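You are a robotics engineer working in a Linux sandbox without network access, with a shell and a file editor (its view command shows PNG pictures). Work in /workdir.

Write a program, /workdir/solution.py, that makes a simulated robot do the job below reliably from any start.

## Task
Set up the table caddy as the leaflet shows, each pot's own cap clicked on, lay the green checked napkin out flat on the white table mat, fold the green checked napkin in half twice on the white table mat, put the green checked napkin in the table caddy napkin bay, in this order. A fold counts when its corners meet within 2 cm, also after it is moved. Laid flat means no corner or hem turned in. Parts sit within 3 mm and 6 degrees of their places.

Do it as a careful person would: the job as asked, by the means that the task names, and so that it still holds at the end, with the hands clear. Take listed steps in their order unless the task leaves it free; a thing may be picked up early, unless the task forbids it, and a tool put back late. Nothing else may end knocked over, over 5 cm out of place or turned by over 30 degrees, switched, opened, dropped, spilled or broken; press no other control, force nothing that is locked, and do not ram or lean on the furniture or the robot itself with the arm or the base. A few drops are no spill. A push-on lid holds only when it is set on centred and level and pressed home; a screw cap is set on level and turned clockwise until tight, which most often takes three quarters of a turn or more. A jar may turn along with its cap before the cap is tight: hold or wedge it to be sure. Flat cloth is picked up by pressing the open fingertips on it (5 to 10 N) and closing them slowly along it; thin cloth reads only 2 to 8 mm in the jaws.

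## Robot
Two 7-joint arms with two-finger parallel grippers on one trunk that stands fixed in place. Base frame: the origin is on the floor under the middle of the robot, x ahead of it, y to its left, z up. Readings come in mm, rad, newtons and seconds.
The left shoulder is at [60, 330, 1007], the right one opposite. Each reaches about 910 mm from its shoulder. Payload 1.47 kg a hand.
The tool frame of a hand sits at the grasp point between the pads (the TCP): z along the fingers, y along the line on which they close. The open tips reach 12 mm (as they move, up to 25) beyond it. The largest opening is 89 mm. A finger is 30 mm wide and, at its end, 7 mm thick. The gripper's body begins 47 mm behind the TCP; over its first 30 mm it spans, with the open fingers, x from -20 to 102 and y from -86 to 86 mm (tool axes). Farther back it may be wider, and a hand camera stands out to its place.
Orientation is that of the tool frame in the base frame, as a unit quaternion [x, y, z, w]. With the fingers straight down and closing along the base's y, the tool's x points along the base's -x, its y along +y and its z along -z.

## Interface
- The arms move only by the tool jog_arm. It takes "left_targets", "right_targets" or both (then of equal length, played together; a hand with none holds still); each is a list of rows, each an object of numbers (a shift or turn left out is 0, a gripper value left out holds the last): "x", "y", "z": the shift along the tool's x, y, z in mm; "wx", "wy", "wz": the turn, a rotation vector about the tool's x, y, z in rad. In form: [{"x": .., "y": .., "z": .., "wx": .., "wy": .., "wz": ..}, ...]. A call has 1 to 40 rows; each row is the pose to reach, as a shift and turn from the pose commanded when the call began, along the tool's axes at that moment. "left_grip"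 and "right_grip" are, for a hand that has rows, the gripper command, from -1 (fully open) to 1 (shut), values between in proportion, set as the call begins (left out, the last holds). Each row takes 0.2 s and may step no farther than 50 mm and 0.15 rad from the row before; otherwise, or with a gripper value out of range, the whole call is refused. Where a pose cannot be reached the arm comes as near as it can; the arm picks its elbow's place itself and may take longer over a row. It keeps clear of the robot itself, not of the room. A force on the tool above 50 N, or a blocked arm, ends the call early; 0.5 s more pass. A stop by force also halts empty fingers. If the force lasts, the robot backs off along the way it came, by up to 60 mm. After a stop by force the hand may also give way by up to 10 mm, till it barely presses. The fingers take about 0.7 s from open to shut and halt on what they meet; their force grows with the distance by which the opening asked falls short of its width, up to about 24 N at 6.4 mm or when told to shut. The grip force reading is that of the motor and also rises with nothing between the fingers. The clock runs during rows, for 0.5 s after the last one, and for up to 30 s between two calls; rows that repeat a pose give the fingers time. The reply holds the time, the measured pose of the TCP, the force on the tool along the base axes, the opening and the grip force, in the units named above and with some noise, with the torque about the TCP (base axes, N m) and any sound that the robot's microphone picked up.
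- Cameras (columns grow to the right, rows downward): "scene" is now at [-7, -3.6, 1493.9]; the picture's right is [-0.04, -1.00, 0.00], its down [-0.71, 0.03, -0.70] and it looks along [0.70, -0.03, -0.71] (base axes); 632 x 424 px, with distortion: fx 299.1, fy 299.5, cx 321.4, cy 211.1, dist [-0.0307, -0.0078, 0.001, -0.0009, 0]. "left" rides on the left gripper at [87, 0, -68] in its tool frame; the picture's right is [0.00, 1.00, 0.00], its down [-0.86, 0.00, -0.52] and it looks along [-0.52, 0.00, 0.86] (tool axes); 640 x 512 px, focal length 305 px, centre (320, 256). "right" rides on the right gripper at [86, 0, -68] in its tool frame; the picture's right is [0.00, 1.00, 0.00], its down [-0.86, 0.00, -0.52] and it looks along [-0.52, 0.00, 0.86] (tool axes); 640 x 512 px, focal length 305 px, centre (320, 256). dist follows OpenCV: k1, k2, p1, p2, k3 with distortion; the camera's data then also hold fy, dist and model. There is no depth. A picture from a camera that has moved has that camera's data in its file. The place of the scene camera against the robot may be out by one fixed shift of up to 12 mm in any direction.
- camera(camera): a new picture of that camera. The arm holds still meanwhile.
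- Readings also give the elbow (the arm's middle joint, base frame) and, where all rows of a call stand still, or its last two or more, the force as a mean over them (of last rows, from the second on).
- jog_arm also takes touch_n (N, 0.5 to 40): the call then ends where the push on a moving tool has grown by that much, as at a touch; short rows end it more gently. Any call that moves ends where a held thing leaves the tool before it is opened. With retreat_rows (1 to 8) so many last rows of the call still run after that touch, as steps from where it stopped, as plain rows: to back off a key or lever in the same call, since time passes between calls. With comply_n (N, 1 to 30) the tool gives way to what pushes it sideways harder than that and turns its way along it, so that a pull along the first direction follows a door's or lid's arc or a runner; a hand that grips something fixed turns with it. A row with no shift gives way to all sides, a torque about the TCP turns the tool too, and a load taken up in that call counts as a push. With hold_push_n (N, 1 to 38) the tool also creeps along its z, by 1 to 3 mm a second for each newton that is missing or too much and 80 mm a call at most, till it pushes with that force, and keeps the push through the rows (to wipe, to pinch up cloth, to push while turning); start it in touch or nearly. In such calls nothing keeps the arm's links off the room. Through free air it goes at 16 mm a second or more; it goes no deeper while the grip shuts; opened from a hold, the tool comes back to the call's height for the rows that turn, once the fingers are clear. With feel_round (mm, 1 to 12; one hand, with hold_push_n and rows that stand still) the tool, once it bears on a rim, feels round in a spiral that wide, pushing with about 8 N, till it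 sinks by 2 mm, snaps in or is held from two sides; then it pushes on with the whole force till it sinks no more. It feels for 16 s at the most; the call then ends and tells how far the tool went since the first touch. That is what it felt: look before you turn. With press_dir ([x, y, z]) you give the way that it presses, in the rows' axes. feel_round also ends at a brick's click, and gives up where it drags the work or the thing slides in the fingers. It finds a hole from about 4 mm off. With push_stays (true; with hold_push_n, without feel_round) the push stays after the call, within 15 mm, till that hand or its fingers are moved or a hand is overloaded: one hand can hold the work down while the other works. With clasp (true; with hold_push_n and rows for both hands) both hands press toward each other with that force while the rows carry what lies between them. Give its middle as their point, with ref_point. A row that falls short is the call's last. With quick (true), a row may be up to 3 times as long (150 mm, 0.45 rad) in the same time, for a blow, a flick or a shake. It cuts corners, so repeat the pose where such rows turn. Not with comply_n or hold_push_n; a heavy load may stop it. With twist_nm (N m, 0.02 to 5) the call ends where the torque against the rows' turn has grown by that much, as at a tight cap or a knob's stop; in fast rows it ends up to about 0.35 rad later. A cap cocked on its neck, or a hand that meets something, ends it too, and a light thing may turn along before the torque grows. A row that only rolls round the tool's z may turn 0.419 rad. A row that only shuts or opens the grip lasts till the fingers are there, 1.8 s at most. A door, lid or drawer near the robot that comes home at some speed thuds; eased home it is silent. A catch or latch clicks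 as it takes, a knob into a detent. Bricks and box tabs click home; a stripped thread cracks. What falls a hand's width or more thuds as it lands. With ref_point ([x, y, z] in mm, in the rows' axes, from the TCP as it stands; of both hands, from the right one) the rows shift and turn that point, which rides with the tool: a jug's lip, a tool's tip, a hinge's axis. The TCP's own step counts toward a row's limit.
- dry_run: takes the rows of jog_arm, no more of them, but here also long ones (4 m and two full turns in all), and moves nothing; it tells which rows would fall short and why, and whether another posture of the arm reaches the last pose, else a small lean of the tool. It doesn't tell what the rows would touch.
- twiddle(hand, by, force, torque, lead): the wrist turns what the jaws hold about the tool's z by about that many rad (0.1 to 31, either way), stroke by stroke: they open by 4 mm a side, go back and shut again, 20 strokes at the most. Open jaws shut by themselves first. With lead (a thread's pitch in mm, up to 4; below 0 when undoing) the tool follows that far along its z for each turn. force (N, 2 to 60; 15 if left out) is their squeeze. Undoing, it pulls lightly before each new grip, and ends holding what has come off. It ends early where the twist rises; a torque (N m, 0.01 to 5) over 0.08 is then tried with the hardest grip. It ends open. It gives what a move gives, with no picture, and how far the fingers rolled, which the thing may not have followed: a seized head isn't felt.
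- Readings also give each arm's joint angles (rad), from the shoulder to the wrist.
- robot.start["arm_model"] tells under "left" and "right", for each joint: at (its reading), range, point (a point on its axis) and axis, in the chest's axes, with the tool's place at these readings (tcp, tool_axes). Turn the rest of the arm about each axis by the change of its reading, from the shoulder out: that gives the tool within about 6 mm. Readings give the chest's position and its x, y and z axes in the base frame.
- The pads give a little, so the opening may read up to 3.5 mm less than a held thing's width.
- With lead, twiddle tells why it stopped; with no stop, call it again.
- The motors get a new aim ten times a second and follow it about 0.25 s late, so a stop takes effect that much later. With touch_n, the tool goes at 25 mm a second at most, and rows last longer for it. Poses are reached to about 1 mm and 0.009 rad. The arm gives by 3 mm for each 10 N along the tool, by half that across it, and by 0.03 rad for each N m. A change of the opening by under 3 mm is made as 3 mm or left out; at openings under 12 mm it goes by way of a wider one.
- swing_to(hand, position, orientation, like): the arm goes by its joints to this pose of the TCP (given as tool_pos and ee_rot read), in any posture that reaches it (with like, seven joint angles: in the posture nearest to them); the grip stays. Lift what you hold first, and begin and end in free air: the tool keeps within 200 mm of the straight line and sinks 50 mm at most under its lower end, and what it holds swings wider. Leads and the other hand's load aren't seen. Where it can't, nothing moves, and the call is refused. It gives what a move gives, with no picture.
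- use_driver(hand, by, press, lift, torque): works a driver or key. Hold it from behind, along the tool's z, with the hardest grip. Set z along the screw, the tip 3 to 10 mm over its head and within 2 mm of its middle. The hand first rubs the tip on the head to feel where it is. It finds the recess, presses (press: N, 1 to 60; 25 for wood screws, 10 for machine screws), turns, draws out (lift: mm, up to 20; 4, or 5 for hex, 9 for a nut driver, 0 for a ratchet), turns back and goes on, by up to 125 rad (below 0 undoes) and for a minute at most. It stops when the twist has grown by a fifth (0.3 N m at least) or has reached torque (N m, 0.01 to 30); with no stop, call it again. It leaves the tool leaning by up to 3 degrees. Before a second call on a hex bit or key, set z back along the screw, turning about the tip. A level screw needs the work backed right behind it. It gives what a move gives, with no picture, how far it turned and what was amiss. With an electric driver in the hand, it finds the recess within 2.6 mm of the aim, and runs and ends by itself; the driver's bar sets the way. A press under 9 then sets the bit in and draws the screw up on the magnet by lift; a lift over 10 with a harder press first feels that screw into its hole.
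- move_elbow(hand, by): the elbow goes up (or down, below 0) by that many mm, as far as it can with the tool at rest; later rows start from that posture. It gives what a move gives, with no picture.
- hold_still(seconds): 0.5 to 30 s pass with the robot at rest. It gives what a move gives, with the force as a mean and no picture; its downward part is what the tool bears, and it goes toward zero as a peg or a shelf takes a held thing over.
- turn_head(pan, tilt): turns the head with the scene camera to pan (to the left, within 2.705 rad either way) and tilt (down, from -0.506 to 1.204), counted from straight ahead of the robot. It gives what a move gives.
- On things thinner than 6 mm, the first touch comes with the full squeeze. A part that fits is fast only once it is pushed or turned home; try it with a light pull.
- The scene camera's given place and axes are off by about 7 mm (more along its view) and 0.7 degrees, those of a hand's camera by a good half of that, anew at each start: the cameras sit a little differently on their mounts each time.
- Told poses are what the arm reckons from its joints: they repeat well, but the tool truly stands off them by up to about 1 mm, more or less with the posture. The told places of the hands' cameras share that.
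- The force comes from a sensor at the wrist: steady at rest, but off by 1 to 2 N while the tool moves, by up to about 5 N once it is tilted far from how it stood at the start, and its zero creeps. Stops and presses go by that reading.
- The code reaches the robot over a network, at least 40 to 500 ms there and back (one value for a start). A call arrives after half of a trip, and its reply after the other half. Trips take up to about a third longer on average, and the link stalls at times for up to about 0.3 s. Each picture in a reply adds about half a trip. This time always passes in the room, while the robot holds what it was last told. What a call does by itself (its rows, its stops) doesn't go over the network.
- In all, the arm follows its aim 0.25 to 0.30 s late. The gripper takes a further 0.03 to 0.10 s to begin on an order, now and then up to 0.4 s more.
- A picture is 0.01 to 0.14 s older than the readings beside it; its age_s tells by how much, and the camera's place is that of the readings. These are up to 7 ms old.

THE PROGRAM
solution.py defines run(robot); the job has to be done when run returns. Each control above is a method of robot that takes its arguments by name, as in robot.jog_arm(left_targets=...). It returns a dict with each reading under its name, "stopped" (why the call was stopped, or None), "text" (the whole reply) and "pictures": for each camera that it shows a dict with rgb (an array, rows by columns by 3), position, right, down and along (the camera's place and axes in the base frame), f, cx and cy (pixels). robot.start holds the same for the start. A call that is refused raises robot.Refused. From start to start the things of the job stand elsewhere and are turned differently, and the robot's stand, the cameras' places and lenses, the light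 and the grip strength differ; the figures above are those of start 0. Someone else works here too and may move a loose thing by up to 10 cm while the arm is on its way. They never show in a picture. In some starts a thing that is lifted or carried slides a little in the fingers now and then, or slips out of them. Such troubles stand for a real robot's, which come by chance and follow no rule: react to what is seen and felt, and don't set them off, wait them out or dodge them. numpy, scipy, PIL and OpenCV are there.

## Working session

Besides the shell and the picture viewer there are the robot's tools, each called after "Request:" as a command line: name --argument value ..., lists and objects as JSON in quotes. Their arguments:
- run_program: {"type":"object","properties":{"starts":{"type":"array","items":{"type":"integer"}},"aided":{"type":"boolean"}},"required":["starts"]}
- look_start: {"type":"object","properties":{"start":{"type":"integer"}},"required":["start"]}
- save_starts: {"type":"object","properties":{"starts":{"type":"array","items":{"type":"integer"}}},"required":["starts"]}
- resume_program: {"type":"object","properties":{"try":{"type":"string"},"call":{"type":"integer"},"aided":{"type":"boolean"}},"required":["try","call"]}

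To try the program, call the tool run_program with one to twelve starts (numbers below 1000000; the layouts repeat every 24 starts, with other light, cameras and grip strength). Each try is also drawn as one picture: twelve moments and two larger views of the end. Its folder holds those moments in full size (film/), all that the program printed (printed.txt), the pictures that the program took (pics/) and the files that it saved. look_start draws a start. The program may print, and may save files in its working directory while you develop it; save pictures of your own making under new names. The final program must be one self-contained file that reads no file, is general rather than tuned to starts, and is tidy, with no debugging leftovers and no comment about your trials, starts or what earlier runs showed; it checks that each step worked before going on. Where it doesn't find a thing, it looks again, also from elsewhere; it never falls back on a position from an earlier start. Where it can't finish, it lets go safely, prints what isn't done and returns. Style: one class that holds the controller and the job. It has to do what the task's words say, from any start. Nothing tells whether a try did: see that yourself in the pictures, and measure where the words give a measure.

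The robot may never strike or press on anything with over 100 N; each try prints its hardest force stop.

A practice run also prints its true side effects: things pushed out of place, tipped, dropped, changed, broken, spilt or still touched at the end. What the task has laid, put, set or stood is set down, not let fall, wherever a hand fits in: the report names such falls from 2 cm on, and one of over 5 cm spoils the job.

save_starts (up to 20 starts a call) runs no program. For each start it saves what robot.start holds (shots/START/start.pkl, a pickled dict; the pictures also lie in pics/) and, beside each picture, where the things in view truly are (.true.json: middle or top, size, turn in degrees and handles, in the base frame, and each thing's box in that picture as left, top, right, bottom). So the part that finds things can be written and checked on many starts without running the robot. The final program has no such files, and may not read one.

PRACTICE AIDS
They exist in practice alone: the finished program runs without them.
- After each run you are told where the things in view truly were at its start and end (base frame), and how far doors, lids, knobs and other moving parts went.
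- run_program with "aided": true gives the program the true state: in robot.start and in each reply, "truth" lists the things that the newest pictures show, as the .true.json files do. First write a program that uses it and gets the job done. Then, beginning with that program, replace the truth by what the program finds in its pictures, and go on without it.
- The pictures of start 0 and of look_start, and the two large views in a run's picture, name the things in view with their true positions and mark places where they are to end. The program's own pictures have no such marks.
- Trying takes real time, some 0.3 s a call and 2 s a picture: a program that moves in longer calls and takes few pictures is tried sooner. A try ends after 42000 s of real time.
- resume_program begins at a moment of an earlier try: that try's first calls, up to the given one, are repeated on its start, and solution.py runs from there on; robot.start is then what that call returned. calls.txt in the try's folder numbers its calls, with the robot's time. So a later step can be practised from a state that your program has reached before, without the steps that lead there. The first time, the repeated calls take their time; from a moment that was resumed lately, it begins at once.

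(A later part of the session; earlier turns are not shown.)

```bash
cd /workdir && cat src/d_caddy.py
```

```text
    # ------------------------------------------------------------------ finding the caddy and its parts

    def slot(self, index, kind=None):
        """The foot of what tops a well, or of such a thing once it is there."""
        middle, inward = self.caddy
        z = {'well': RIM, 'sunk pot': FLOOR, 'cap': CAP_SEAT}[kind or self.slots[index]]
        return np.r_[middle + (1 - index) * WELL_PITCH * toward(inward + 90), z]

    def bay(self):
        """The middle of the napkin bay."""
        return self.caddy[0] + WELLS_TO_BAY * toward(self.caddy[1])

    def find_caddy(self, pics, least=2):
        """Search for the row of wells, with what stands in them. Returns whether so many tops were found."""
        feet = {'well': RIM, 'sunk pot': FLOOR, 'cap': CAP_SEAT}
        maps = [self.top_map(pics, kind, colour, feet[kind]) for kind, colour in zip(self.slots, COLOURS)]
        best = (0.3, None)
        for inward in range(-60, 61, 2):
            dx, dy = toward(inward + 90) * WELL_PITCH / CELL
            row = np.prod([cv2.warpAffine(m, np.array([[1, 0, k * dy], [0, 1, k * dx]]), m.shape[::-1])
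                           for m, k in zip(maps, (-1, 0, 1))], axis=0) ** (1 / 3)
            if row.max() > best[0]:
                best = (row.max(), (GRID.reshape(-1, 2)[row.argmax()], inward))
        if best[1] is None:
            return False
        before, self.caddy = self.caddy, best[1]
        if any(self.track_caddy(pic, least) for pic in pics):
            return True
        self.caddy = before
        return False

    def track_caddy(self, pic, least):
        """Correct the caddy's place if the picture shows at least so many wells' tops near it."""
        found = {i: self.confirm(pic, self.slots[i], COLOURS[i], self.slot(i)) for i in range(3)}
        found = {i: foot[:2] for i, foot in found.items() if foot is not None}
        if len(found) < least:
            return False
        inward = heading(found[min(found)] - found[max(found)]) - 90 if len(found) > 1 else self.caddy[1]
        self.caddy = (np.mean([xy - (1 - i) * WELL_PITCH * toward(inward + 90) for i, xy in found.items()], axis=0), inward)
        return True

    def find_parts(self, pics):
        """Search for the pots and caps that are still loose."""
        self.parts = {}
        for index, colour in enumerate(COLOURS):
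            pot = self.slot(index)
            for kind in {'well': ('pot', 'cap'), 'sunk pot': ('cap',), 'cap': ()}[self.slots[index]]:
                tops = self.top_map(pics, kind, colour, BOARD)
                tops[np.linalg.norm(GRID - pot[:2], axis=2) < 35] = 0
                best = 0
                for _ in range(5):
                    likeness, foot = tops.max(), np.r_[GRID.reshape(-1, 2)[tops.argmax()], BOARD]
                    tops[np.linalg.norm(GRID - foot[:2], axis=2) < 25] = 0
                    found = [self.match(pic, kind, colour, foot, 10) for pic in pics if likeness > 0.25]
                    merit = likeness * sum(merit for _, merit in found)
                    if merit > best:
                        best, self.parts[kind, colour] = merit, np.median([f for f, m in found if m], axis=0)
                pot = self.parts.get((kind, colour), pot)

    def patches(self, pics, kind, colour, twin):
        """Places, away from its twin of the same colour, where the pictures agree on a patch of a part's colour."""
        heights, solid = np.arange(TABLE + 8, RIM + 30, 8), []
        for z in heights:
            maps = []
            for pic in pics:
                plan, shown = self.plan_view(pic, self.tint(pic, colour, 0.35), z)
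                if colour == 'white':           # on the mat it shows only by its shading
                    pale, shade = (self.plan_view(pic, image, z)[0] for image in (self.tint(pic, colour, -0.3), pic['log'][..., 1]))
                    shading = cv2.morphologyEx(shade, cv2.MORPH_GRADIENT, np.ones((3, 3)))
                    on_mat = (self.ring_mean(pale, 32, 40) > 0.6) & (GRID[..., 1] > self.slot(0)[1])
                    plan = np.where(on_mat, np.clip(shading / 0.06 - 0.7, 0, 1) * pale, plan)
                filled = cv2.morphologyEx(plan, cv2.MORPH_CLOSE, np.ones((13, 13)))
                fits = self.ring_mean(filled, 0, 16 + WAIST[kind] / 3.5) - self.ring_mean(plan, 42, 46)
                maps.append(np.where(self.ring_mean(shown, 0, 20) > 0.9, fits, 9))
            worst, next_worst = np.sort(maps, axis=0)[:2]
            solid.append(worst * (next_worst < 9) * (np.linalg.norm(GRID - twin[:2], axis=2) > 33)
                         * (np.linalg.norm(GRID - SHOULDER[RIGHT][:2], axis=2) < 830))
        solid, places = np.array(solid), []
        while solid.max() > 0.25 and len(places) < 2:
            level, row, column = np.unravel_index(solid.argmax(), solid.shape)
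            places.append(np.r_[GRID[row, column], heights[level]])
            solid[:, np.linalg.norm(GRID - places[-1][:2], axis=2) < 45] = 0
        return places

    def examine(self, kind, colour, place, twin):
        """Look at a place closely from three sides. Returns the middle and the axis of the part there, or None."""
        pics = []
        for side in (110, 0, -110):
            self.move({RIGHT: [pose(place, 860, heading(place - SHOULDER[RIGHT]) + side)]}, WIDE)
            pics.append(self.look())
        return self.lie(pics, kind, colour, next((p for p in self.patches(pics, kind, colour, twin) if gap(p, place) < 40), place))

    def calibrate(self, pics):
        """Work out how the camera sits on the hand from how the wells and parts agree between pictures."""
        things = [('well', None, self.slot(i)) for i in range(3)] + [(*key, foot) for key, foot in self.parts.items()]
        feet = np.array([foot for _, _, foot in things])
        tops = np.array([SHAPES[kind][0][-1][1] * UP for kind, _, _ in things])
        for reach in (10, 4):
            sightings = []
            for pic in (self.remounted(p, self.mount) for p in pics):
                found = {i: self.confirm(pic, kind, colour, feet[i], reach) for i, (kind, colour, _) in enumerate(things)
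                         if self.in_view(pic, feet[i] + tops[i] + 20 * CIRCLE).all()}
                sightings += [(pic, i, self.project(pic, foot + tops[i])) for i, foot in found.items() if foot is not None]

            def misfit(v):
                points = np.c_[v[6:].reshape(-1, 2), feet[:, 2]] + tops
                return np.concatenate([v[:6] / 15] + [self.project(self.remounted(pic, v[:6]), points[i]) - pixel
                                                      for pic, i, pixel in sightings])

            solution = least_squares(misfit, np.r_[self.mount, feet[:, :2].ravel()], loss='soft_l1', f_scale=0.5).x
            self.mount, feet[:, :2] = solution[:6], solution[6:].reshape(-1, 2)

    def survey(self, need=None):
        """Look at the caddy and the loose parts, also from elsewhere. Returns the middle and axis of a needed part."""
        twin = need and self.parts.get(('cap', need[1]), self.slot(COLOURS.index(need[1])))
        self.rise([RIGHT], 880)
        for aside in ((0, 0), (0, -90), (10, 130), (-50, 290)):
            pics = []
            for eye, yaw, lean in (((660, -340, 1060), -70, 31), ((720, -460, 1040), 0, 22), ((690, -270, 1060), 90, 22)):
                self.move({RIGHT: [self.view_from(moved(np.array(eye, float), aside), yaw, lean)]},
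                          None if self.carried else WIDE, span=None)
                pics.append(self.look())
            if not self.find_caddy(pics) and (need is None or self.caddy is None):
                continue
            self.find_parts(pics)
            if not self.mount.any():
                self.calibrate(pics)
                pics = [self.remounted(pic, self.mount) for pic in pics]
                self.find_caddy(pics)
                self.find_parts(pics)
            if need is None:
                return None
            places = [self.parts.pop(need) + WAIST[need[0]] * UP] if need in self.parts else []
            for place in places + self.patches(pics, *need, twin):
                found = gap(place, twin) > 33 and self.examine(*need, place, twin)
                if found:
                    return found
        raise RuntimeError('the %s was not found' % (' '.join(need[::-1]) if need else 'caddy'))

    # ------------------------------------------------------------------ pots and caps

    def grip_pose(self, point, goal, turn):
        """The least tilted pose that grips a round part at a point and, turned, also reaches its goal."""
        for tilt in range(0, 36, 2):
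            for swerve in (0, -15, 15, -30, -45, -60):
                yaw = self.board_yaw + swerve
                ends = [pose(p, p[2], a, tilt * toward(a)) for p, a in ((point, yaw), (goal, yaw + turn))]
                if all(self.posture(RIGHT, raised(q, dz))[0] < 618 for q in ends for dz in (0, 90)):
                    return ends[0]
        raise RuntimeError('a part is out of reach')

    def wanted_turn(self, pic=None, colour=None, foot=None, usual=None):
        """How far a part is to be turned: from the board's way to the caddy's, a cap with its holes in line."""
        usual = self.caddy[1] + 90 - self.board_yaw if usual is None else usual
        if pic is None:
            return usual
        holes = self.caddy[1] - 90 - self.hole_heading(pic, colour, foot)
        return usual + wrap(holes - usual, 360 / CAP_HOLES[colour][0])

    def held_foot(self):
        tcp, turn = self.frame(RIGHT)
        return tcp + turn.apply(self.carried[0])

    def carrying_pose(self, foot, turn=0.):
        """The pose that brings the held part's foot to a place, turned about the vertical."""
        q = self.at(RIGHT)
        q = pose(foot, foot[2], q[3] + turn, np.linalg.norm(q[4:]) * toward(heading(q[4:]) + turn))
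        return moved(q, attitude(q).apply(TIP * UP - self.carried[0]))

    def check_held(self):
        if self.width(RIGHT) < 10:
            raise RuntimeError('the part is not in the fingers')

    def close_on(self, point):
        """Grip the part between the fingers and note where a point of it is in the hand."""
        q = self.at(RIGHT)
        self.grip(RIGHT, 0)
        self.check_held()
        tcp, tool = self.frame(RIGHT)
        self.carried = (tool.inv().apply(point - tcp) * [1, 0, 1], q)

    def come_down_on(self, middle, yaw, opening):
        """Lower the open fingers round a part. Returns whether they got past its middle."""
        outward = heading(middle - SHOULDER[RIGHT])
        q = self.within_reach(RIGHT, pose(middle, middle[2] - 5, outward + np.clip(wrap(yaw - outward), -160, 160)), 612)
        self.rise([RIGHT], 850)
        self.move({RIGHT: [pose(q, z, q[3], q[4:]) for z in (850, 828)]}, opening, span=None)
        self.shift({RIGHT: q[:3] - self.at(RIGHT)[:3]}, 18, touch_n=3)
        return self.at(RIGHT)[2] < middle[2] + 2

    def set_down(self, place, yaw, lean, opening):
        """Take the held part's middle over a place with the fingers leaning so, set it down and ease the grip."""
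        q = self.at(RIGHT)
        self.move({RIGHT: [raised(q, 25), pose(q, q[2] + 40, q[3])]}, step=30, span=615)
        self.carry(place, yaw, 75, RIM + 52)
        q = pose(place, place[2], yaw, lean * toward(yaw))
        q = moved(q, attitude(q).apply(TIP * UP - self.carried[0]))
        self.move({RIGHT: [raised(q, 40), raised(q, 18)]}, step=25, span=None)
        self.shift({RIGHT: -33 * UP}, 11, touch_n=3)
        self.check_held()
        self.grip(RIGHT, opening)

    def take_stray(self, kind, middle, axis):
        """Grip a part that has strayed from its place; one that has fallen over is turned upright."""
        standing = abs(axis[2]) > 0.97
        if not any(self.come_down_on(middle, yaw, 52) for yaw in ((0, 90, 45, -45) if standing else [heading(axis)])):
            if self.come_down_on(middle, heading(axis) + 90, 80):
                self.close_on(middle)
                self.set_down(np.r_[self.bay() - (30, 0), FLOOR + 18], 0, 0, 80)
                self.carried = None
            raise RuntimeError(f'the fallen {kind} left no room for the fingers')
        if standing and axis[2] > 0:
            return self.close_on(middle - WAIST[kind] * UP)
        self.close_on(middle)
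        x, _, z = self.frame(RIGHT)[1].inv().apply(-UP if standing else axis)
        self.stand_up(kind, 90 + heading((x, z)))

    def stand_up(self, kind, angle):
        """Turn the held part, whose top is so far off the wrist's way, upright; the grip shifts while it rests on the mat."""
        place = np.array([630, self.slot(0)[1] + 170])
        while angle:
            tilt = 0 if angle < (70 if kind == 'pot' else 100) else 90 if angle < 156 else 180
            yaw, lean = (0, 0) if angle - tilt > 8 or not tilt else (150, -26)
            middle = np.r_[place, TABLE + (18 if tilt == 90 else WAIST[kind])]
            self.set_down(middle, yaw, min(angle - tilt - 5 * (tilt == 90), 70), 46)
            middle[:2], angle = self.held_foot()[:2], tilt + lean
            depth = 5 if angle else WAIST[kind] - HOLD[kind]
            q = pose(middle, middle[2], yaw, lean * toward(yaw))
            q = moved(q, depth * attitude(q).apply(UP))
            q[2] = max(q[2], self.standing(q, yaw, q[4:])[2] + 1)
            self.move({RIGHT: [raised(self.at(RIGHT), 1.5), q]}, step=20, span=None)
            self.close_on(middle if angle else middle - WAIST[kind] * UP)

    def pick_part(self, kind, colour):
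        """Grip a loose pot or cap. Returns how far it is to be turned."""
        foot = self.parts.pop((kind, colour), None)
        if foot is None:
            self.take_stray(kind, *self.survey((kind, colour)))
            return self.caddy[1] + 90 - self.at(RIGHT)[3]
        hold = HOLD[kind] * UP
        goal = self.slot(COLOURS.index(colour), 'sunk pot' if kind == 'pot' else 'cap') + hold
        turn = self.wanted_turn()
        q = self.grip_pose(foot + hold, goal, turn)
        hover = pose(q, foot[2] + (100 if kind == 'pot' else 75), q[3], q[4:])
        self.rise([RIGHT], 850)
        self.move({RIGHT: [pose(q, max(hover[2], 850), q[3], q[4:]), hover]}, 58, span=None)
        pic = self.look()
        foot = self.confirm(pic, kind, colour, foot, 8, 12)
        if foot is None:
            raise RuntimeError(f'the {colour} {kind} is not where it was seen')
        level = min((TABLE, BOARD, RIM), key=lambda z: abs(z - foot[2]))
        if abs(level - foot[2]) < 5:
            foot = pic['eye'] + (foot - pic['eye']) * (level - pic['eye'][2]) / (foot[2] - pic['eye'][2])
            foot = self.fit(pic, kind, foot, 3)[0]
        if kind == 'cap':
            turn = self.wanted_turn(pic, colour, foot)
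        q = self.grip_pose(foot + hold, goal, turn)
        q = raised(q, 0 if kind == 'pot' else 13 * np.sin(np.radians(np.linalg.norm(q[4:]))))
        self.move({RIGHT: [raised(q, 45 if kind == 'pot' else 24)]}, step=30, span=None)
        if kind == 'pot':
            blocked = self.shift({RIGHT: q[:3] - self.at(RIGHT)[:3]}, 8, touch_n=5)
        else:
            self.shift({RIGHT: q[:3] - self.at(RIGHT)[:3] - (8 if foot[2] < RIM + 5 else 0) * UP}, 12, touch_n=3)
            blocked = self.at(RIGHT)[2] > q[2] + 5
            if foot[2] < RIM + 5:
                self.shift({RIGHT: 3.5 * UP})
        if blocked:
            raise RuntimeError(f'the fingers met something above the {colour} {kind}')
        self.close_on(foot)
        return turn

    def carry(self, place, yaw, room, low=RIM + 20):
        """Take the held part to a place and a heading, keeping low wherever the pots leave so much room."""
        start, turn = self.held_foot(), yaw - self.at(RIGHT)[3]
        pots = [xy for (kind, _), xy in self.parts.items() if kind == 'pot']
        pots += [self.slot(i) for i in range(3) if self.slots[i] != 'well']
        path = []
        for share in np.linspace(0, 1, int(gap(start, place) / 20) + 2):
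            xy = start[:2] + (place[:2] - start[:2]) * share
            path.append(self.carrying_pose(np.r_[xy, low + 44 * any(gap(xy, pot) < room for pot in pots)], turn * share))
        self.move({RIGHT: path}, step=35, span=None)
        self.check_held()

    def seat_part(self, kind, colour, turn):
        """Put the held pot in its well, or the held cap on its pot, and let go."""
        index = COLOURS.index(colour)
        rim, seat, push = (RIM, FLOOR, 6) if kind == 'pot' else (FLOOR + 60, CAP_SEAT + 1, 13)
        yaw = np.clip(self.at(RIGHT)[3] + turn, *YAWS) - self.caddy[1]
        for _ in range(4):
            aim = yaw + self.caddy[1]
            self.carry(self.slot(index)[:2] - 34 * toward(aim), aim, 56 if kind == 'pot' else 74)
            pic = self.look()
            target = self.confirm(pic, self.slots[index], colour, self.slot(index), 9)
            if target is None:
                self.survey()
                self.move({RIGHT: [pose(self.slot(index), 900, aim, np.linalg.norm(self.carried[1][4:]) * toward(aim))]}, span=None)
                continue
            self.track_caddy(pic, 1)
            fits = {slid: self.fit(pic, kind, self.held_foot() - slid * UP, 7, 5) for slid in np.arange(0, HOLD[kind] + 6, 7)}
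            foot, support = fits[max(fits, key=lambda slid: fits[slid][1] - 0.02 * (slid > 0))]
            if support > 0.25:
                tcp, tool = self.frame(RIGHT)
                self.carried = (tool.inv().apply(foot - tcp), self.carried[1])
            turn = np.clip(aim + self.wanted_turn(pic, colour, foot, 0.), *YAWS) - aim if kind == 'cap' else 0.
            self.move({RIGHT: [self.carrying_pose(np.r_[target[:2], z], turn) for z in (foot[2], rim + 4)]}, step=25, span=None)
            self.shift({RIGHT: np.r_[target[:2], seat - 4] - self.held_foot()}, 9, touch_n=push)
            if self.held_foot()[2] > seat + 4:
                self.shift({RIGHT: 0 * UP}, 2, hold_push_n=max(push, 10), press_dir=self.press_down(RIGHT), feel_round=4)
            self.check_held()
            if self.held_foot()[2] < seat + 4:
                self.grip(RIGHT, 52)
                self.carried = None
                return
        raise RuntimeError(f'the {colour} {kind} did not go into its place')

    def put_pot(self, colour):
        index = COLOURS.index(colour)
        self.seat_part('pot', colour, self.pick_part('pot', colour))
        self.rise([RIGHT], 850)
        if self.confirm(self.look(), 'sunk pot', colour, self.slot(index, 'sunk pot'), 6) is None:
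            raise RuntimeError(f'the {colour} pot is not standing in its well')
        self.slots[index] = 'sunk pot'

    def put_cap(self, colour):
        """Set a cap on its pot, turn its holes in line and press it till it clicks."""
        index = COLOURS.index(colour)
        turn = self.pick_part('cap', colour)
        self.heard_snap = False
        self.seat_part('cap', colour, turn)
        q = self.at(RIGHT)
        for tries_left in (2, 1, 0):
            self.rise([RIGHT], 860)
            pic = self.look()
            foot = self.confirm(pic, 'cap', colour, self.slot(index, 'cap') + UP, 6)
            if foot is None:
                raise RuntimeError(f'the {colour} cap is not sitting on its pot')
            turn = self.wanted_turn(pic, colour, foot, 0.)
            if abs(turn) < 3.5 or not tries_left:
                break
            q = self.within_reach(RIGHT, pose(foot, q[2], np.clip(q[3] + turn, *YAWS) - turn), 618)
            self.move({RIGHT: [raised(q, 30), q]}, step=25, span=None)
            self.grip(RIGHT, 0)
            q = pose(foot, q[2], q[3] + turn, np.linalg.norm(q[4:]) * toward(heading(q[4:]) + turn))
            self.move({RIGHT: [q]}, span=None)
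            self.grip(RIGHT, 52)
        self.move({RIGHT: [pose(foot, foot[2] + dz, q[3]) for dz in (45, 19)]}, 0, step=25, span=625, wait=2)
        for force in (30, 40, 40):
            self.shift({RIGHT: -24 * UP}, 14, touch_n=force)
            pressed = self.at(RIGHT)[2] < CAP_SEAT + 18
            if self.heard_snap:
                break
        self.rise([RIGHT], 860)
        if not (self.heard_snap and pressed):
            self.parts['cap', colour] = foot
            raise RuntimeError(f'the {colour} cap did not click on')
        self.slots[index] = 'cap'
```

```bash
cd /workdir && cat dev/hook.py && cat dev/c8.py dev/c7.py dev/which.py && diff old/src31/g_napkin.py src/g_napkin.py; diff old/src31/f_cloth_hands.py src/f_cloth_hands.py; nproc; ls runs | tail -5
```

```text
# ---- development only
import pickle, sys, builtins, traceback
np.set_printoptions(precision=1, suppress=True, linewidth=200, legacy='1.25')
LOG = open('log.txt', 'w')
def log(*a): LOG.write(' '.join(map(str, a)) + '\n'); LOG.flush()
def print(*a): log('>>>', *a); a[0] == 'Trouble:' or builtins.print(*a)
def chain():
    f, out = sys._getframe(2), []
    while f:
        if f.f_code.co_name not in ('call', 'jog', 'attempt', 'run', 'look', '<module>') and isinstance(f.f_locals.get('self'), CaddyJob): out.append(f.f_code.co_name)
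        f = f.f_back
    return out or ['main']
class Dev(CaddyJob):
    n = 0; calls = 0; truth = {}; tag = None
    def call(self, name, **a):
        try: r = super().call(name, **a)
        except RuntimeError as e: log('   ! REFUSED', str(e)[:200]); raise
        self.calls += 1; S = self.state
        self.truth = {**self.truth, **{t['name']: t for t in r.get('truth') or []}}
        notes = [l[:110] for l in r['text'].split('\n') if l != 'taken' and 'as much as was asked' not in l and not l.startswith(('time', 'left_', 'right_', 'chest', 'head', 'left joints', 'right joints', 'stops so', 'hardest press', 'the force on the tool changed'))]
        if name != 'camera':
            hs = [h for h in HANDS if h + '_targets' in a or a.get('hand') == h]
            log(f"#{self.calls} t={S['time']:.0f} {'<'.join(chain()[:2])}", *[f"{h[0]}{self.at(h).round().astype(int).tolist()} w={self.width(h)} Fz={S[h+'_force'][2]} e={round(S[h+'_elbow'][1])}".replace(', ', ',') for h in hs], *['! ' + l for l in notes])
            if S['left_elbow'][1] > 385 and LEFT in hs: log('   ! ELBOW', S['left_elbow'], S['left_joint angles'])
        return r
    def jog(self, rows, grip, **o):
        r = super().jog(rows, grip, **o)
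        if not r and 'touch_n' not in o:
            for h in rows[-1]:
                d = np.linalg.norm(self.frame(h)[0] - rows[-1][h][0]); a = np.degrees((self.frame(h)[1].inv() * rows[-1][h][1]).magnitude())
                if d > 10 or a > 5: log('   ! SHORT', h, round(d), round(a), np.array(self.state[h + '_joint angles']))
        return r
    def look(self):
        pic = super().look(); self.n += 1; name = self.tag or chain()[0]; self.tag = None
        pickle.dump({'pic': self.state['pictures'][RIGHT], 'truth': self.state.get('truth'), 'mount': self.mount, 'read': {k: v for k, v in self.state.items() if k not in ('pictures', 'truth', 'text', 'arm_model')}}, open(f'p{self.n:02d}_{name}.pkl', 'wb'))
        t = [t for t in self.state.get('truth') or [] if 'napkin' in t['name'] and 'own_corners' in t]
        log(f'   look p{self.n:02d}_{name} after #{self.calls}')
        if t and self.mat is not None: log('   napkin', name, t[0]['own_corners'], t[0]['lies_open'], t[0]['top_z'])
        return pic
    def confirm(self, pic, kind, colour, foot, reach=7., rise=0.):
        r = super().confirm(pic, kind, colour, foot, reach, rise)
        if chain()[0] not in ('calibrate', 'track_caddy', 'find_parts'): log('   confirm', kind, colour, np.array(foot), '->', r, round(float(self.fit(pic, kind, foot, reach, rise)[1]), 2))
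        return r
    def calibrate(self, pics): super().calibrate(pics); log('   mount', self.mount)
    def find_parts(self, pics): super().find_parts(pics); log('   caddy', self.caddy, {k[1][0] + k[0]: v[:2] for k, v in self.parts.items()})
    def wanted_turn(self, *a):
        r = super().wanted_turn(*a)
        if a: log('   turn', round(r, 1))
        return r
    def inspect(self, place, width, length, slack=40, cut=40):
        who = chain()[0]; x = place[0] - self.edge
        self.tag = {'pull_onto_mat': 'laid', 'lay_flat': 'flat', 'take_near_corners': 'relay', 'put_in_bay': 'end', 'lift_folded': 'edge'}.get(who) or ('fold1' if width > length else 'fold2' if width == length else 'turned' if x > 170 else 'edge2')
        try: return super().inspect(place, width, length, slack, cut)
        finally: log('   CORNERS', None if self.napkin is None else self.napkin.round().astype(int).tolist())
    def pull_onto_mat(self): self.tag = 'laid'; super().pull_onto_mat()
    def trail(self, twist):
        self.tag = 'kite'; o, t = super().trail(twist); log('   KITE', round(gap(t, self.at(LEFT)))); return o, t
    def take_second_corner(self): self.tag = 'mid'; super().take_second_corner()
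    def stretch(self, most): r = super().stretch(most); log('   STRETCH', most, round(r)); return r
    def shot(self, name, camera='scene'):
        r = self.robot.camera(camera=camera); self.n += 1
        pickle.dump({'pic': r['pictures'][camera], 'truth': r.get('truth')}, open(f'p{self.n:02d}_{name}.pkl', 'wb'))
        t = [t for t in r.get('truth') or [] if 'own_corners' in t]
        if t: log('   napkin', name, t[0]['own_corners'], t[0]['lies_open'], t[0]['top_z'])
def run(robot):
    job = Dev(robot)
    try: main(job)
    except Exception: log(traceback.format_exc()); builtins.print('CRASH', traceback.format_exc()[-60:])
def main(job): job.run()
# napkin alone: fold-1 slant variants, side grasp with two settle cycles, then the bay
def main(job):
    k = which(job.robot) % 12; G = globals()
    G['SIDE_OVERHANG'] = (17., 20., 23.)[k % 3]; gentle = k // 3 % 2; G['FOLD_SLANT'] = (0.5, 2.5)[k // 6]; G['PULL_ASIDE'] = (4., 16.)[k % 2]
    log('   VAR', k, SIDE_OVERHANG, gentle, FOLD_SLANT, PULL_ASIDE)
    job.park(LEFT); job.swing(RIGHT, job.view_from((660, -340, 1060), -70)); job.survey(); job.park(RIGHT)
    if type(job.robot).__name__ == 'Mock': job.stretch = lambda most: (Dev.stretch(job, most), 300)[1]; job.shot = lambda *a: None
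    def check_fold(*a):
        try: Dev.check_fold(job, *a)
        except RuntimeError: log('   (would reject)')
    job.check_fold = check_fold
    job.attempt(job.lay_flat, 2); job.fold_twice()
    if gentle: G['SCOOP_OPENING'] = 68; G['LOWER_TIP'] = [(-40, 30), (-38, -26), (-15, -24), (-5, -15), (-4, -2)]
    side = [True]
    def scoop(places):
        (y, splay, yaw), = places.values()
        tips = np.array(LOWER_TIP) + (job.edge, TABLE) + SCOOP_OPENING / 2 * toward(SCOOP_TILT) + (4 - splay / 4) * toward(SCOOP_TILT - 90)
        path = [job.slanted(RIGHT, (x, y, z), SCOOP_TILT, splay, yaw) for x, z in tips]
        job.swing(RIGHT, raised(path[0], 70), SCOOP_POSTURE[RIGHT] + [0.6 - np.radians(yaw)])
        job.move({RIGHT: path[:1]}, SCOOP_OPENING, span=None)
        if side[0]:
            job.move({LEFT: [pose((600, 300), 880, 90), pose((520, y + 175), 792, 90, (0, -33))]}, WIDE, span=None)
            job.shot('s0', LEFT)
        job.move({RIGHT: path[1:]}, step=12, span=None)
        if side[0]: job.shot('s3', LEFT)
        job.shot('r3', RIGHT)
        job.grip(RIGHT, 0); log('   CLAMP', job.width(RIGHT))
        if job.width(RIGHT) > 7:
            job.shot('r4', RIGHT); job.grip(RIGHT, 30); job.grip(RIGHT, 0); log('   CLAMP2', job.width(RIGHT))
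        if side[0]:
            job.shot('s4', LEFT)
            job.move({LEFT: [pose((600, 300), 880, 90), pose(PARK[LEFT], 900, 0)]}, span=None)
        side[0] = False
        job.check_cloth([RIGHT])
    job.scoop = scoop
    lift = job.lift_folded
    job.lift_folded = lambda: (lift(), job.shot('hang'))
    for _ in range(2):
        job.settle_fold()
        job.check_fold(*job.inspect((job.edge + 130, job.lane() - 35), HALF, HALF), TABLE + 5, HALF + 7, 15)
    job.put_in_bay(); log('   DONE')
# whole job; lay-end variants; one recovery round with a shake
def main(job):
    k = which(job.robot) % 12; G = globals()
    G['LAY_END'] = (6., -3.)[k % 2]
    log('   VAR', k, LAY_END)
    if type(job.robot).__name__ == 'Mock':
        job.stretch = lambda most: (Dev.stretch(job, most), 300)[1]
        job.set_up_caddy = lambda: (job.park(LEFT), job.swing(RIGHT, job.view_from((660, -340, 1060), -70)), job.survey(), job.park(RIGHT))
    near = job.take_near_corners
    def shaken(outline):
        near(outline); job.shot('held')
        start = {h: job.frame(h) for h in HANDS}
        job.jog([{h: (start[h][0] + (dx, 0, dz), start[h][1]) for h in HANDS} for dx, dz in [(-120, 40), (-120, 40), (0, 0), (0, 0)] * 2 + [(-120, 40), (0, 0)] * 2 + [(0, 0)] * 8], None, quick=True)
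        job.shot('shaken'); job.check_cloth(HANDS)
    job.take_near_corners = shaken
    if type(job.robot).__name__ == "Mock": job.shot = lambda *a: None; job.jog0 = job.jog; job.jog = lambda r, g, **o: None if o.get("quick") else job.jog0(r, g, **o)
    job.set_up_caddy()
    job.attempt(job.lay_flat, 2)
    if type(job.robot).__name__ == "Mock": return shaken(np.array([[550, -80], [880, -80], [880, 250], [550, 250.]]))
    job.fold_twice(); job.put_in_bay(); log("   DONE")
HEADS = {0: [-0.038, 0.794], 1: [-0.119, 0.7], 2: [0.047, 0.632], 3: [0.134, 0.689], 4: [-0.042, 0.796], 5: [-0.075, 0.789], 6: [0.012, 0.801], 7: [-0.023, 0.796], 8: [-0.01, 0.707], 9: [-0.152, 0.684], 10: [0.052, 0.646], 11: [0.002, 0.791], 12: [0.077, 0.686], 13: [0.012, 0.785], 14: [-0.033, 0.791], 15: [0.098, 0.771], 16: [-0.148, 0.74], 17: [-0.065, 0.805], 18: [-0.063, 0.796], 19: [0.002, 0.803], 20: [-0.068, 0.798], 21: [-0.002, 0.791], 22: [0.009, 0.789], 23: [-0.106, 0.819]}
def which(robot):
    h = robot.start['head pan, tilt']
    return min(HEADS, key=lambda i: abs(HEADS[i][0] - h[0]) + abs(HEADS[i][1] - h[1]))
94c94
<             return [self.abreast(self.edge + dx, self.lane() + np.interp(dx, (0, 300), (LAY_END, 25)), z, apart, (90, 90))
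---
>             return [self.abreast(self.edge + dx, self.lane() + np.interp(dx, (0, 300), (-4, 25)), z, apart, (90, 90))
108,109c108,109
<         goal = np.array([self.mat[0] - MAT / 2 + NAPKIN - 17, self.lane()])
<         half = gap(*far) / 2 - 24
---
>         goal = np.array([self.mat[0] - MAT / 2 + NAPKIN - 17, self.lane() + PULL_ASIDE])
>         half = gap(*far) / 2 - 22.5
142c142,143
<         self.pinch({h: (side - 20 * SIDE[h] * across, heading(across)) for h, side in zip(HANDS, sides)})
---
>         self.pinch({h: (side - 20 * SIDE[h] * across + (1.3 + SIDE[h] * FOLD_SLANT, 0), heading(across))
>                     for h, side in zip(HANDS, sides)})
195,196c196,211
<     def lift_folded(self):
<         """Slide the twice folded napkin to the table's edge and lift it there by its crease."""
---
>     def turn_packet(self, y):
>         """Slide the twice folded napkin round till the two creases at its left side hang over the table's edge."""
>         near, far = self.napkin[:, 0]
>         way = heading(far - near)
>         start = (near + far) / 2 + HALF / 2 * toward(way - 90)
>         goal = np.array([self.edge + HALF / 2 + 60, y])
>         lean = self.least_lean(RIGHT, start + 42 * toward(way + 90), 60) * toward(60)
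>         path = []
>         for share in np.linspace(0, 1, 7):
>             yaw = way + (90 - way) * share
>             path.append(self.standing(start + (goal - start) * share + (HALF / 2 - 42) * toward(yaw + 90), yaw,
>                                       lean + ((0, 20) - lean) * share))
>         self.drag({RIGHT: path + [self.standing((self.edge - SIDE_OVERHANG + 42, y), 90, (0, 20))]})
> 
>     def slide_packet(self, y):
>         """Slide the twice folded napkin till its near side hangs over the table's edge."""
198,199c213,220
<         grasp, y = near.mean(0) + 42 * toward(heading(near[0] - near[1]) - 90), self.lane() - 35
<         self.slide({RIGHT: (grasp, (self.edge - OVERHANG + 42, y))}, 0, {RIGHT: -90})
---
>         grasp = near.mean(0) + 42 * toward(heading(near[0] - near[1]) - 90)
>         self.slide({RIGHT: (grasp, (self.edge - SIDE_OVERHANG + 42, y))}, 0, {RIGHT: -90})
> 
>     def lift_folded(self):
>         """Slide the twice folded napkin to the table's edge and lift it there by its creases."""
>         y = self.lane() - 35
>         (self.slide_packet if self.turned else self.turn_packet)(y)
>         self.turned = True
215c236
<         y = self.lane() - 35
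---
>         y, self.turned = self.lane() - 35, False
217c238
<         self.check_fold(*self.inspect((self.mat[0] - 70, self.lane()), NAPKIN, HALF), TABLE + 5, NAPKIN + 8, 18)
---
>         self.inspect((self.mat[0] - 70, self.lane()), NAPKIN, HALF, 16, 18)
2
035_start87
035_start89
035_start90
035_start91
035_start92
```

```bash
cd /workdir && ls runs/031_start66 | head -60 | tr '\n' ' '; echo; grep -v confirm runs/031_start66/log.txt | awk '/find_mat|p2[3-9]/{f=1} f' | cut -c1-170 | head -150
```

```text
calls.txt film film.png log.txt p01_survey.pkl p02_survey.pkl p03_survey.pkl p04_pick_part.pkl p05_seat_part.pkl p06_put_pot.pkl p07_pick_part.pkl p08_seat_part.pkl p09_put_pot.pkl p10_pick_part.pkl p11_seat_part.pkl p12_put_pot.pkl p13_pick_part.pkl p14_seat_part.pkl p15_put_cap.pkl p16_put_cap.pkl p17_pick_part.pkl p18_seat_part.pkl p19_put_cap.pkl p20_pick_part.pkl p21_seat_part.pkl p22_put_cap.pkl p23_look_down.pkl p24_look_down.pkl p25_kite.pkl p26_mid.pkl p27_laid.pkl p28_flat.pkl p29_fold1.pkl p30_turned.pkl p31_edge2.pkl p32_fold2.pkl p33_edge.pkl p34_put_in_bay.pkl p35_end.pkl pics printed.txt solution.py 
   look p23_look_down after #103
#104 t=186 move<look_down r[681,111,1008,45,22,22] w=89.0 Fz=0.4 e=-235
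   look p24_look_down after #105
   napkin look_down [[692.0, 364.0, 741.0], [604.0, 409.0, 741.0], [657.0, 300.0, 741.0], [834.0, 322.0, 741.0]] 0.25 806.0
#106 t=189 swing<park r[600,-329,960,0,-3,0] w=89.0 Fz=0.0 e=-330
#107 t=191 move<hover l[819,311,760,-11,16,-3] w=44.5 Fz=0.3 e=333
#108 t=193 shift<press_on l[819,311,745,-11,16,-3] w=44.5 Fz=0.9 e=333
#109 t=194 shift<press_on l[821,310,744,-11,16,-3] w=44.8 Fz=6.4 e=333
#110 t=196 shift<pinch l[821,310,746,-11,16,-3] w=12.5 Fz=7.3 e=333
#111 t=197 shift<pinch l[819,312,763,-11,15,-3] w=12.5 Fz=0.2 e=333
#112 t=199 move<take_tip l[777,296,899,-11,12,-1] w=12.5 Fz=0.2 e=323
#113 t=206 move<trail l[660,374,772,60,0,0] w=13.1 Fz=0.2 e=325
#114 t=209 move<look_down r[643,76,1007,45,22,22] w=89.0 Fz=-0.1 e=-261
   look p25_kite after #115
   napkin kite [[632.0, 112.0, 741.0], [623.0, -22.0, 747.0], [685.0, 148.0, 760.0], [660.0, 384.0, 766.0]] 0.44 804.0
   KITE 391
#116 t=212 move<hover r[692,50,758,37,9,7] w=49.9 Fz=-0.3 e=-202
#117 t=214 shift<press_on r[692,50,743,37,9,7] w=49.9 Fz=0.5 e=-201
#118 t=215 shift<press_on r[693,51,743,37,9,7] w=50.6 Fz=6.2 e=-201
#119 t=220 shift<pinch r[694,52,745,37,9,7] w=6.7 Fz=6.9 e=-200
#120 t=223 shift<pinch r[692,49,762,37,9,7] w=1.6 Fz=-0.3 e=-202
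#121 t=226 move<carry_cloth l[610,283,1049,30,-1,0] w=12.8 Fz=0.0 e=314 r[609,-6,1050,10,7,4] w=1.6 Fz=-0.2 e=-244
#122 t=229 shift<stretch l[611,330,1049,30,-1,0] w=12.8 Fz=0.0 e=325 r[608,-53,1051,10,7,4] w=1.6 Fz=-0.4 e=-266
   STRETCH 420 384
#123 t=233 move<carry_cloth l[831,336,795,30,21,0] w=12.8 Fz=0.1 e=325 r[833,-39,794,10,34,13] w=1.6 Fz=-0.4 e=-237
#124 t=235 move<open_out r[808,-50,854,10,34,13] w=60.2 Fz=0.0 e=-247
#125 t=237 move<look_down r[672,58,1006,45,22,22] w=89.0 Fz=-0.4 e=-268
   look p26_mid after #126
   napkin mid [[592.0, 156.0, 741.0], [819.0, -80.0, 744.0], [737.0, 114.0, 741.0], [839.0, 345.0, 792.0]] 0.65 806.0
#127 t=240 move<hover r[631,146,760,43,9,8] w=44.2 Fz=0.5 e=-171
#128 t=242 shift<press_on r[630,144,743,43,9,8] w=44.2 Fz=0.7 e=-170
#129 t=243 shift<press_on r[631,146,743,43,9,9] w=44.5 Fz=6.4 e=-170
#130 t=248 shift<pinch r[632,146,744,43,9,8] w=2.9 Fz=6.2 e=-169
#131 t=250 shift<pinch r[630,144,763,43,9,8] w=2.6 Fz=-0.5 e=-172
#132 t=253 move<carry_cloth l[699,239,1085,90,14,-2] w=13.1 Fz=0.0 e=291 r[700,-23,1084,90,22,11] w=2.6 Fz=-0.4 e=-276
#133 t=255 shift<stretch l[700,263,1085,90,14,-2] w=13.1 Fz=0.2 e=298 r[700,-46,1085,90,22,11] w=2.6 Fz=0.1 e=-287
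   STRETCH 350 309
#134 t=257 move<carry_cloth l[879,261,1052,90,45,-4] w=13.1 Fz=0.2 e=292 r[880,-45,1051,90,57,20] w=2.6 Fz=-0.3 e=-273
#135 t=261 move<carry_cloth l[496,232,757,90,-3,1] w=13.1 Fz=0.2 e=284 r[496,-71,758,90,0,0] w=2.6 Fz=-0.3 e=-282
#136 t=265 move<lay_toward_robot l[599,240,900,90,0,0] w=36.5 Fz=0.3 e=292 r[599,-63,900,90,0,0] w=36.5 Fz=-0.3 e=-280
#137 t=268 swing<park l[680,390,900,0,0,0] w=36.5 Fz=0.4 e=348
#138 t=270 move<look_down r[618,49,1007,45,21,21] w=89.0 Fz=-0.3 e=-279
   look p27_laid after #139
   napkin laid [[496.0, -83.0, 690.0], [779.0, -99.0, 746.0], [787.0, 233.0, 741.0], [497.0, 242.0, 691.0]] 0.86 746.0
#140 t=274 move<hover l[762,207,766,14,45,11] w=0.0 Fz=0.4 e=165 r[757,-66,766,14,45,11] w=0.0 Fz=-0.2 e=-198
#141 t=276 shift<press_on l[763,207,752,14,45,11] w=0.0 Fz=1.0 e=161
#142 t=278 shift<press_on r[757,-66,752,14,45,11] w=0.0 Fz=0.5 e=-195
#143 t=279 shift<press_on l[764,207,752,14,45,11] w=0.0 Fz=6.4 e=160 r[758,-65,752,14,45,11] w=0.0 Fz=7.1 e=-194
#144 t=281 move<drag l[861,219,752,14,45,11] w=0.0 Fz=5.6 e=225 r[861,-52,752,14,44,11] w=0.0 Fz=6.4 e=-228
#145 t=283 shift<rise l[862,219,820,14,44,11] w=0.0 Fz=0.1 e=234 r[861,-54,818,14,44,11] w=0.0 Fz=-0.3 e=-233
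#146 t=285 swing<park l[680,390,901,0,0,0] w=0.0 Fz=0.3 e=347
#147 t=288 move<look_down r[681,50,1007,45,22,22] w=89.0 Fz=-0.2 e=-275
   look p28_flat after #148
   napkin flat [[551.0, -82.0, 741.0], [883.0, -84.0, 746.0], [884.0, 243.0, 741.0], [547.0, 250.0, 741.0]] 0.99 746.0
   CORNERS [[[547, 249], [549, -86]], [[884, 243], [884, -89]]]
#149 t=291 move<hover l[717,226,755,90,0,0] w=43.5 Fz=0.2 e=263 r[715,-68,757,90,0,11] w=44.2 Fz=-0.9 e=-288
#150 t=293 shift<press_on l[716,225,741,90,0,0] w=43.5 Fz=1.2 e=262
#151 t=294 shift<press_on l[718,225,741,90,0,0] w=44.2 Fz=5.8 e=262
#152 t=296 shift<pinch l[718,225,742,90,1,0] w=1.9 Fz=6.5 e=261
#153 t=298 shift<press_on r[716,-68,744,90,0,11] w=44.2 Fz=0.6 e=-287
#154 t=299 shift<press_on r[717,-68,744,90,0,11] w=44.5 Fz=7.3 e=-287
#155 t=305 shift<pinch r[718,-68,745,90,0,11] w=2.6 Fz=7.1 e=-287
#156 t=306 shift<pinch l[718,225,766,90,1,0] w=1.9 Fz=0.0 e=263 r[716,-67,764,90,0,11] w=1.9 Fz=-0.1 e=-288
#157 t=311 move<carry_cloth l[590,239,750,90,30,0] w=1.9 Fz=0.3 e=261 r[591,-55,750,90,30,0] w=1.9 Fz=0.0 e=-222
#158 t=315 move<fold_once l[621,240,900,90,0,0] w=30.1 Fz=0.1 e=260 r[621,-53,899,90,0,0] w=30.1 Fz=0.0 e=-257
#159 t=317 swing<park l[680,390,900,0,0,0] w=30.1 Fz=0.1 e=348
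#160 t=320 move<look_down r[627,49,1008,45,22,22] w=89.0 Fz=-0.3 e=-268
   look p29_fold1 after #161
   napkin fold1 [[740.0, -69.0, 741.0], [741.0, -72.0, 748.0], [742.0, 263.0, 741.0], [740.0, 263.0, 741.0]] 0.5 748.0
   CORNERS [[[579, 258], [580, -72]], [[743, 264], [741, -75]]]
#162 t=324 move<hover l[661,229,754,90,0,0] w=0.0 Fz=0.1 e=265 r[661,-42,762,90,0,25] w=0.0 Fz=-0.2 e=-301
#163 t=325 shift<press_on l[661,228,742,90,0,0] w=0.0 Fz=1.6 e=264
#164 t=327 shift<press_on r[661,-42,749,90,0,25] w=0.0 Fz=0.8 e=-300
#165 t=328 shift<press_on l[663,228,742,90,0,0] w=0.0 Fz=7.2 e=263 r[662,-42,748,90,0,25] w=0.0 Fz=5.3 e=-300
#166 t=334 move<drag l[835,48,750,0,35,0] w=0.0 Fz=6.0 e=215 r[563,47,744,0,0,25] w=0.0 Fz=4.5 e=-230
#167 t=336 shift<rise l[833,48,818,0,35,0] w=0.0 Fz=0.5 e=220 r[561,48,823,0,0,25] w=0.0 Fz=-0.3 e=-243
#168 t=337 swing<park l[680,390,899,0,0,0] w=0.0 Fz=0.6 e=350
#169 t=339 move<look_down r[658,14,1007,45,22,22] w=89.0 Fz=-0.3 e=-269
   look p30_turned after #170
   napkin turned [[539.0, -32.0, 741.0], [536.0, -33.0, 747.0], [868.0, -32.0, 741.0], [869.0, -30.0, 741.0]] 0.5 747.0
   CORNERS [[[531, 131], [533, -33]], [[868, 131], [868, -31]]]
#171 t=344 move<hover l[574,110,755,90,0,0] w=0.0 Fz=0.5 e=240 r[576,-8,755,-90,0,0] w=0.0 Fz=0.1 e=-174
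#172 t=346 shift<press_on l[574,109,742,90,0,0] w=0.0 Fz=1.2 e=237
#173 t=348 shift<press_on r[576,-9,743,-90,0,0] w=0.0 Fz=0.8 e=-171
#174 t=349 shift<press_on l[575,109,742,90,0,0] w=0.0 Fz=6.5 e=237 r[577,-8,743,-90,0,0] w=0.0 Fz=6.1 e=-171
#175 t=350 move<drag l[528,108,742,90,0,0] w=0.0 Fz=5.1 e=242 r[528,-10,742,-90,0,0] w=0.0 Fz=5.3 e=-177
#176 t=352 shift<rise l[526,108,821,90,0,0] w=0.0 Fz=0.4 e=262 r[526,-12,820,-90,0,0] w=0.0 Fz=0.0 e=-201
#177 t=355 swing<park l[680,390,900,0,0,0] w=0.0 Fz=0.0 e=348
#178 t=359 move<look_down r[619,15,1006,45,16,19] w=89.0 Fz=-0.2 e=-267
   look p31_edge2 after #179
   napkin edge2 [[492.0, -34.0, 733.0], [487.0, -35.0, 737.0], [820.0, -36.0, 741.0], [821.0, -35.0, 741.0]] 0.51 746.0
   CORNERS [[[495, 128], [497, -32]], [[820, 127], [820, -38]]]
#180 t=363 swing<scoop r[489,-15,860,-82,49,18] w=89.0 Fz=-0.2 e=-198
#181 t=367 swing<scoop l[492,110,857,90,50,0] w=0.0 Fz=0.0 e=174
#182 t=368 move<scoop l[493,111,787,90,50,0] w=51.8 Fz=0.5 e=131 r[489,-14,789,-82,49,18] w=51.8 Fz=-0.3 e=-141
#183 t=371 move<scoop l[523,111,761,90,50,0] w=51.8 Fz=0.3 e=114 r[520,-15,764,-83,48,18] w=51.8 Fz=-0.4 e=-124
#184 t=373 shift<scoop l[523,111,761,90,50,0] w=1.9 Fz=0.5 e=115 r[520,-15,764,-83,48,18] w=1.9 Fz=-0.5 e=-124
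#185 t=378 move<fold_again l[792,104,760,90,22,0] w=1.9 Fz=0.4 e=173 r[791,-22,760,-87,21,16] w=1.9 Fz=0.2 e=-248
#186 t=380 move<fold_again l[762,105,870,90,22,0] w=24.0 Fz=0.4 e=178 r[761,-22,870,-87,21,17] w=24.0 Fz=-0.4 e=-260
#187 t=383 swing<park l[680,390,900,0,0,0] w=24.0 Fz=0.1 e=349
#188 t=388 move<look_down r[668,14,1007,45,22,22] w=89.0 Fz=0.0 e=-323
   look p32_fold2 after #189
   napkin fold2 [[816.0, -41.0, 743.0], [820.0, -40.0, 742.0], [820.0, -37.0, 741.0], [821.0, -35.0, 741.0]] 0.27 756.0
   CORNERS [[[664, 133], [655, -38]], [[834, 127], [819, -44]]]
#190 t=392 move<hover r[703,46,758,-90,14,0] w=0.0 Fz=0.3 e=-186
#191 t=394 shift<press_on r[702,46,744,-90,14,0] w=0.0 Fz=0.8 e=-185
#192 t=395 shift<press_on r[703,47,744,-90,14,0] w=0.0 Fz=6.1 e=-184
#193 t=399 move<drag r[529,48,744,-90,14,0] w=0.0 Fz=6.1 e=-191
#194 t=400 shift<rise r[526,47,820,-90,14,0] w=0.0 Fz=-0.1 e=-215
#195 t=404 move<look_down r[548,16,1007,46,4,9] w=89.0 Fz=-0.5 e=-279
   look p33_edge after #196
   napkin edge [[643.0, -40.0, 743.0], [647.0, -38.0, 742.0], [647.0, -35.0, 741.0], [648.0, -33.0, 741.0]] 0.27 754.0
   CORNERS [[[487, 141], [483, -39]], [[658, 135], [646, -44]]]
#197 t=407 swing<scoop r[489,48,859,98,48,18] w=89.0 Fz=0.0 e=-156
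#198 t=408 move<scoop r[489,49,790,98,49,18] w=51.8 Fz=-0.2 e=-114
#199 t=411 move<scoop r[520,48,764,97,49,18] w=51.8 Fz=-0.5 e=-101
#200 t=413 shift<scoop r[520,48,764,97,49,18] w=3.5 Fz=-0.5 e=-101
#201 t=415 move<lift_folded r[631,47,927,90,0,16] w=3.5 Fz=-0.6 e=-226
#202 t=418 move<put_in_bay r[653,-82,1000,-1,16,0] w=3.5 Fz=-0.3 e=-237
   look p34_put_in_bay after #203
   napkin put_in_bay [[572.0, -81.0, 859.0], [574.0, -76.0, 854.0], [576.0, -72.0, 851.0], [579.0, -68.0, 853.0]] 0.06 1021.0
#204 t=425 move<put_in_bay r[762,-300,768,-6,17,27] w=3.5 Fz=-0.1 e=-348
#205 t=427 move<put_in_bay r[761,-316,880,-6,18,27] w=29.4 Fz=-0.3 e=-346
#206 t=430 move<look_down r[681,-268,1006,45,15,21] w=89.0 Fz=-0.4 e=-332
   look p35_end after #207
   napkin end [[675.0, -171.0, 747.0], [681.0, -165.0, 747.0], [687.0, -159.0, 747.0], [688.0, -160.0, 748.0]] 0.27 763.0
   CORNERS [[[677, -157], [696, -332]], [[855, -164], [850, -338]]]
   DONE
```

```bash
cd /workdir && cat tools/story.py; cat tools/folds.py; cat tools/multi.py
```

```text
import sys,glob,re,ast,numpy as np
# story.py RUN [starts]: one line per start with the main events
for d in sorted(glob.glob(f'/workdir/runs/{int(sys.argv[1]):03d}_*'),key=lambda d:int(re.findall(r'\d+',d)[-1])):
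    s=d.split('start')[-1]
    if len(sys.argv)>2 and s not in sys.argv[2].split(','): continue
    out=[]; last=''; n=0
    for l in open(d+'/log.txt'):
        m=re.match(r'#(\d+) t=(\d+) (\S+)',l)
        if m: n=m[1]; last=m[3]
        m=re.match(r'\s+look p(\d+)_',l)
        if m: p=m[1]
        m=re.match(r'\s+napkin (\S+) (\[\[.*\]\]) (\S+) (\S+)',l)
        if m:
            K=np.array(ast.literal_eval(m[2])); D=np.linalg.norm(K[:,None]-K[None],axis=2)
            v={'flat':min(D[i,(i+1)%4] for i in range(4)),'fold1':min(max(D[0,1],D[2,3]),max(D[0,3],D[1,2])),'fold2':D.max(),'end':D.max(),'laid':float(m[3])*100}.get(m[1])
            if v is not None: out.append(f'{m[1]}{p}={v:.0f}')
        if 'KITE' in l: out.append('k'+l.split()[-1])
        if 'STRETCH 350' in l: out.append('s'+l.split()[-1])
        if 'ROUND' in l: out.append('\n   ROUND')
        if 'DONE' in l or 'Done.' in l: out.append('DONE')
        if l.startswith('>>> Trouble'):
            t=l[13:].strip()
            for a,b in (('not lie as','SHAPE'),('do not meet','MEET'),('left the tool','SLIP'),('not in the fing','EMPTY'),('neighbouring','NEIGH'),('out of reach','REACH'),('blocked','BLOCK'),('would not open','NOOPEN'),('second corner','NO2ND'),('not found','LOST')):
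                if a in t: t=b
            out.append(f'[{t[:40]} #{n} {last.split("<")[-1] if t not in ("SHAPE","MEET","REACH","NEIGH","NOOPEN","NO2ND","LOST") else ""}]'.replace(' ]',']'))
    print(s,' '.join(out))
import sys,glob,re,numpy as np,cv2
sys.path.insert(0,'/workdir/tools'); import offline as O
tag=sys.argv[1]; rows=[]; last={}
mr=cv2.minAreaRect
def spy(r): last['rim']=r; return mr(r)
for run in sys.argv[2:]:
  for f in sorted(glob.glob(f'/workdir/runs/{int(run):03d}_*/p*_{tag}.pkl')):
    j=O.job(); pic,t=O.pic(j,f)
    if t is None: continue
    K=np.array(t['own_corners']); D=np.linalg.norm(K[:,None]-K[None],axis=2)
    key=min(max(D[0,1],D[2,3]),max(D[0,3],D[1,2])) if tag=='fold1' else D.max()
    if key>60: continue
    o,hid=j.green_outline(pic); cv2.minAreaRect=spy
    try: j.check_fold(pic,o,752 if tag=='end' else 745,999,99)
    except RuntimeError: pass
    cv2.minAreaRect=mr; rim=last['rim']; box=mr(rim); P=cv2.boxPoints(box); cuts=np.linalg.norm(P[:,None]-rim,axis=2).min(1)
    rows.append((key,f"{key:.0f}:{min(box[1]):.0f}x{max(box[1]):.0f}c{cuts.max():.0f}"))
print(' '.join(r for k,r in sorted(rows)))
import sys,glob,pickle,cv2,numpy as np,re
sys.path.insert(0,'/workdir/tools')
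from geo import *
# multi.py run cols scale mode idx...   (mode: raw | ortho) rows=idx, cols=starts
run=sys.argv[1]; cols=int(sys.argv[2]); sc=float(sys.argv[3]); mode=sys.argv[4]
a=run.split('_')
ds=sorted(glob.glob(f'/workdir/runs/{int(a[0]):03d}_*'),key=lambda d:int(re.findall(r'\d+',d)[-1]))
if len(a)>1: ds=[d for d in ds if d.split('start')[-1] in a[1:]]
ims=[]
for key in sys.argv[5:]:
  for d in ds:
    fs=sorted(glob.glob(d+'/p[0-9]*.pkl'),key=lambda f:int(re.findall(r'/p(\d+)',f)[-1]))
    if key.lstrip('-').isdigit(): sel=[fs[int(key)-(int(key)>0)]] if abs(int(key))<=len(fs) else []
    elif key.endswith('^'): sel=[f for f in fs if key[:-1] in f.split('/')[-1]][:1]
    elif key.endswith('$'): sel=[f for f in fs if key[:-1] in f.split('/')[-1]][-1:]
    else: sel=[f for f in fs if key in f.split('/')[-1]]
    for f in sel:
        D=pickle.load(open(f,'rb'))
        if mode!='raw':
            box=(490,950,-130,450) if mode=='ortho' else tuple(map(int,mode.split(',')))
            c=ortho(D['pic'],*box,743,sc)[:,:,::-1].copy()
            for t in D.get('truth') or []:
                for i,q in enumerate(t.get('own_corners',[])):
                    uv=(int((box[3]-q[1])*sc),int((box[1]-q[0])*sc)); cv2.circle(c,uv,3,(0,0,255),-1); cv2.putText(c,str(i),uv,0,0.5,(0,0,255),1)
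        else:
            im=D['pic']['rgb'][:,:,::-1]
            c=np.zeros((512,640,3),np.uint8); c[:im.shape[0],:im.shape[1]]=im
            c=cv2.resize(c,None,fx=sc,fy=sc,interpolation=cv2.INTER_CUBIC if sc>1 else cv2.INTER_AREA)
        cv2.putText(c,d.split('start')[-1]+' '+f.split('/')[-1][:-4],(4,16),0,0.55,(0,255,255),1); ims.append(c)
while len(ims)%cols: ims.append(ims[0]*0)
cv2.imwrite('/workdir/view/a.png',np.vstack([np.hstack(ims[i:i+cols]) for i in range(0,len(ims),cols)]))
```

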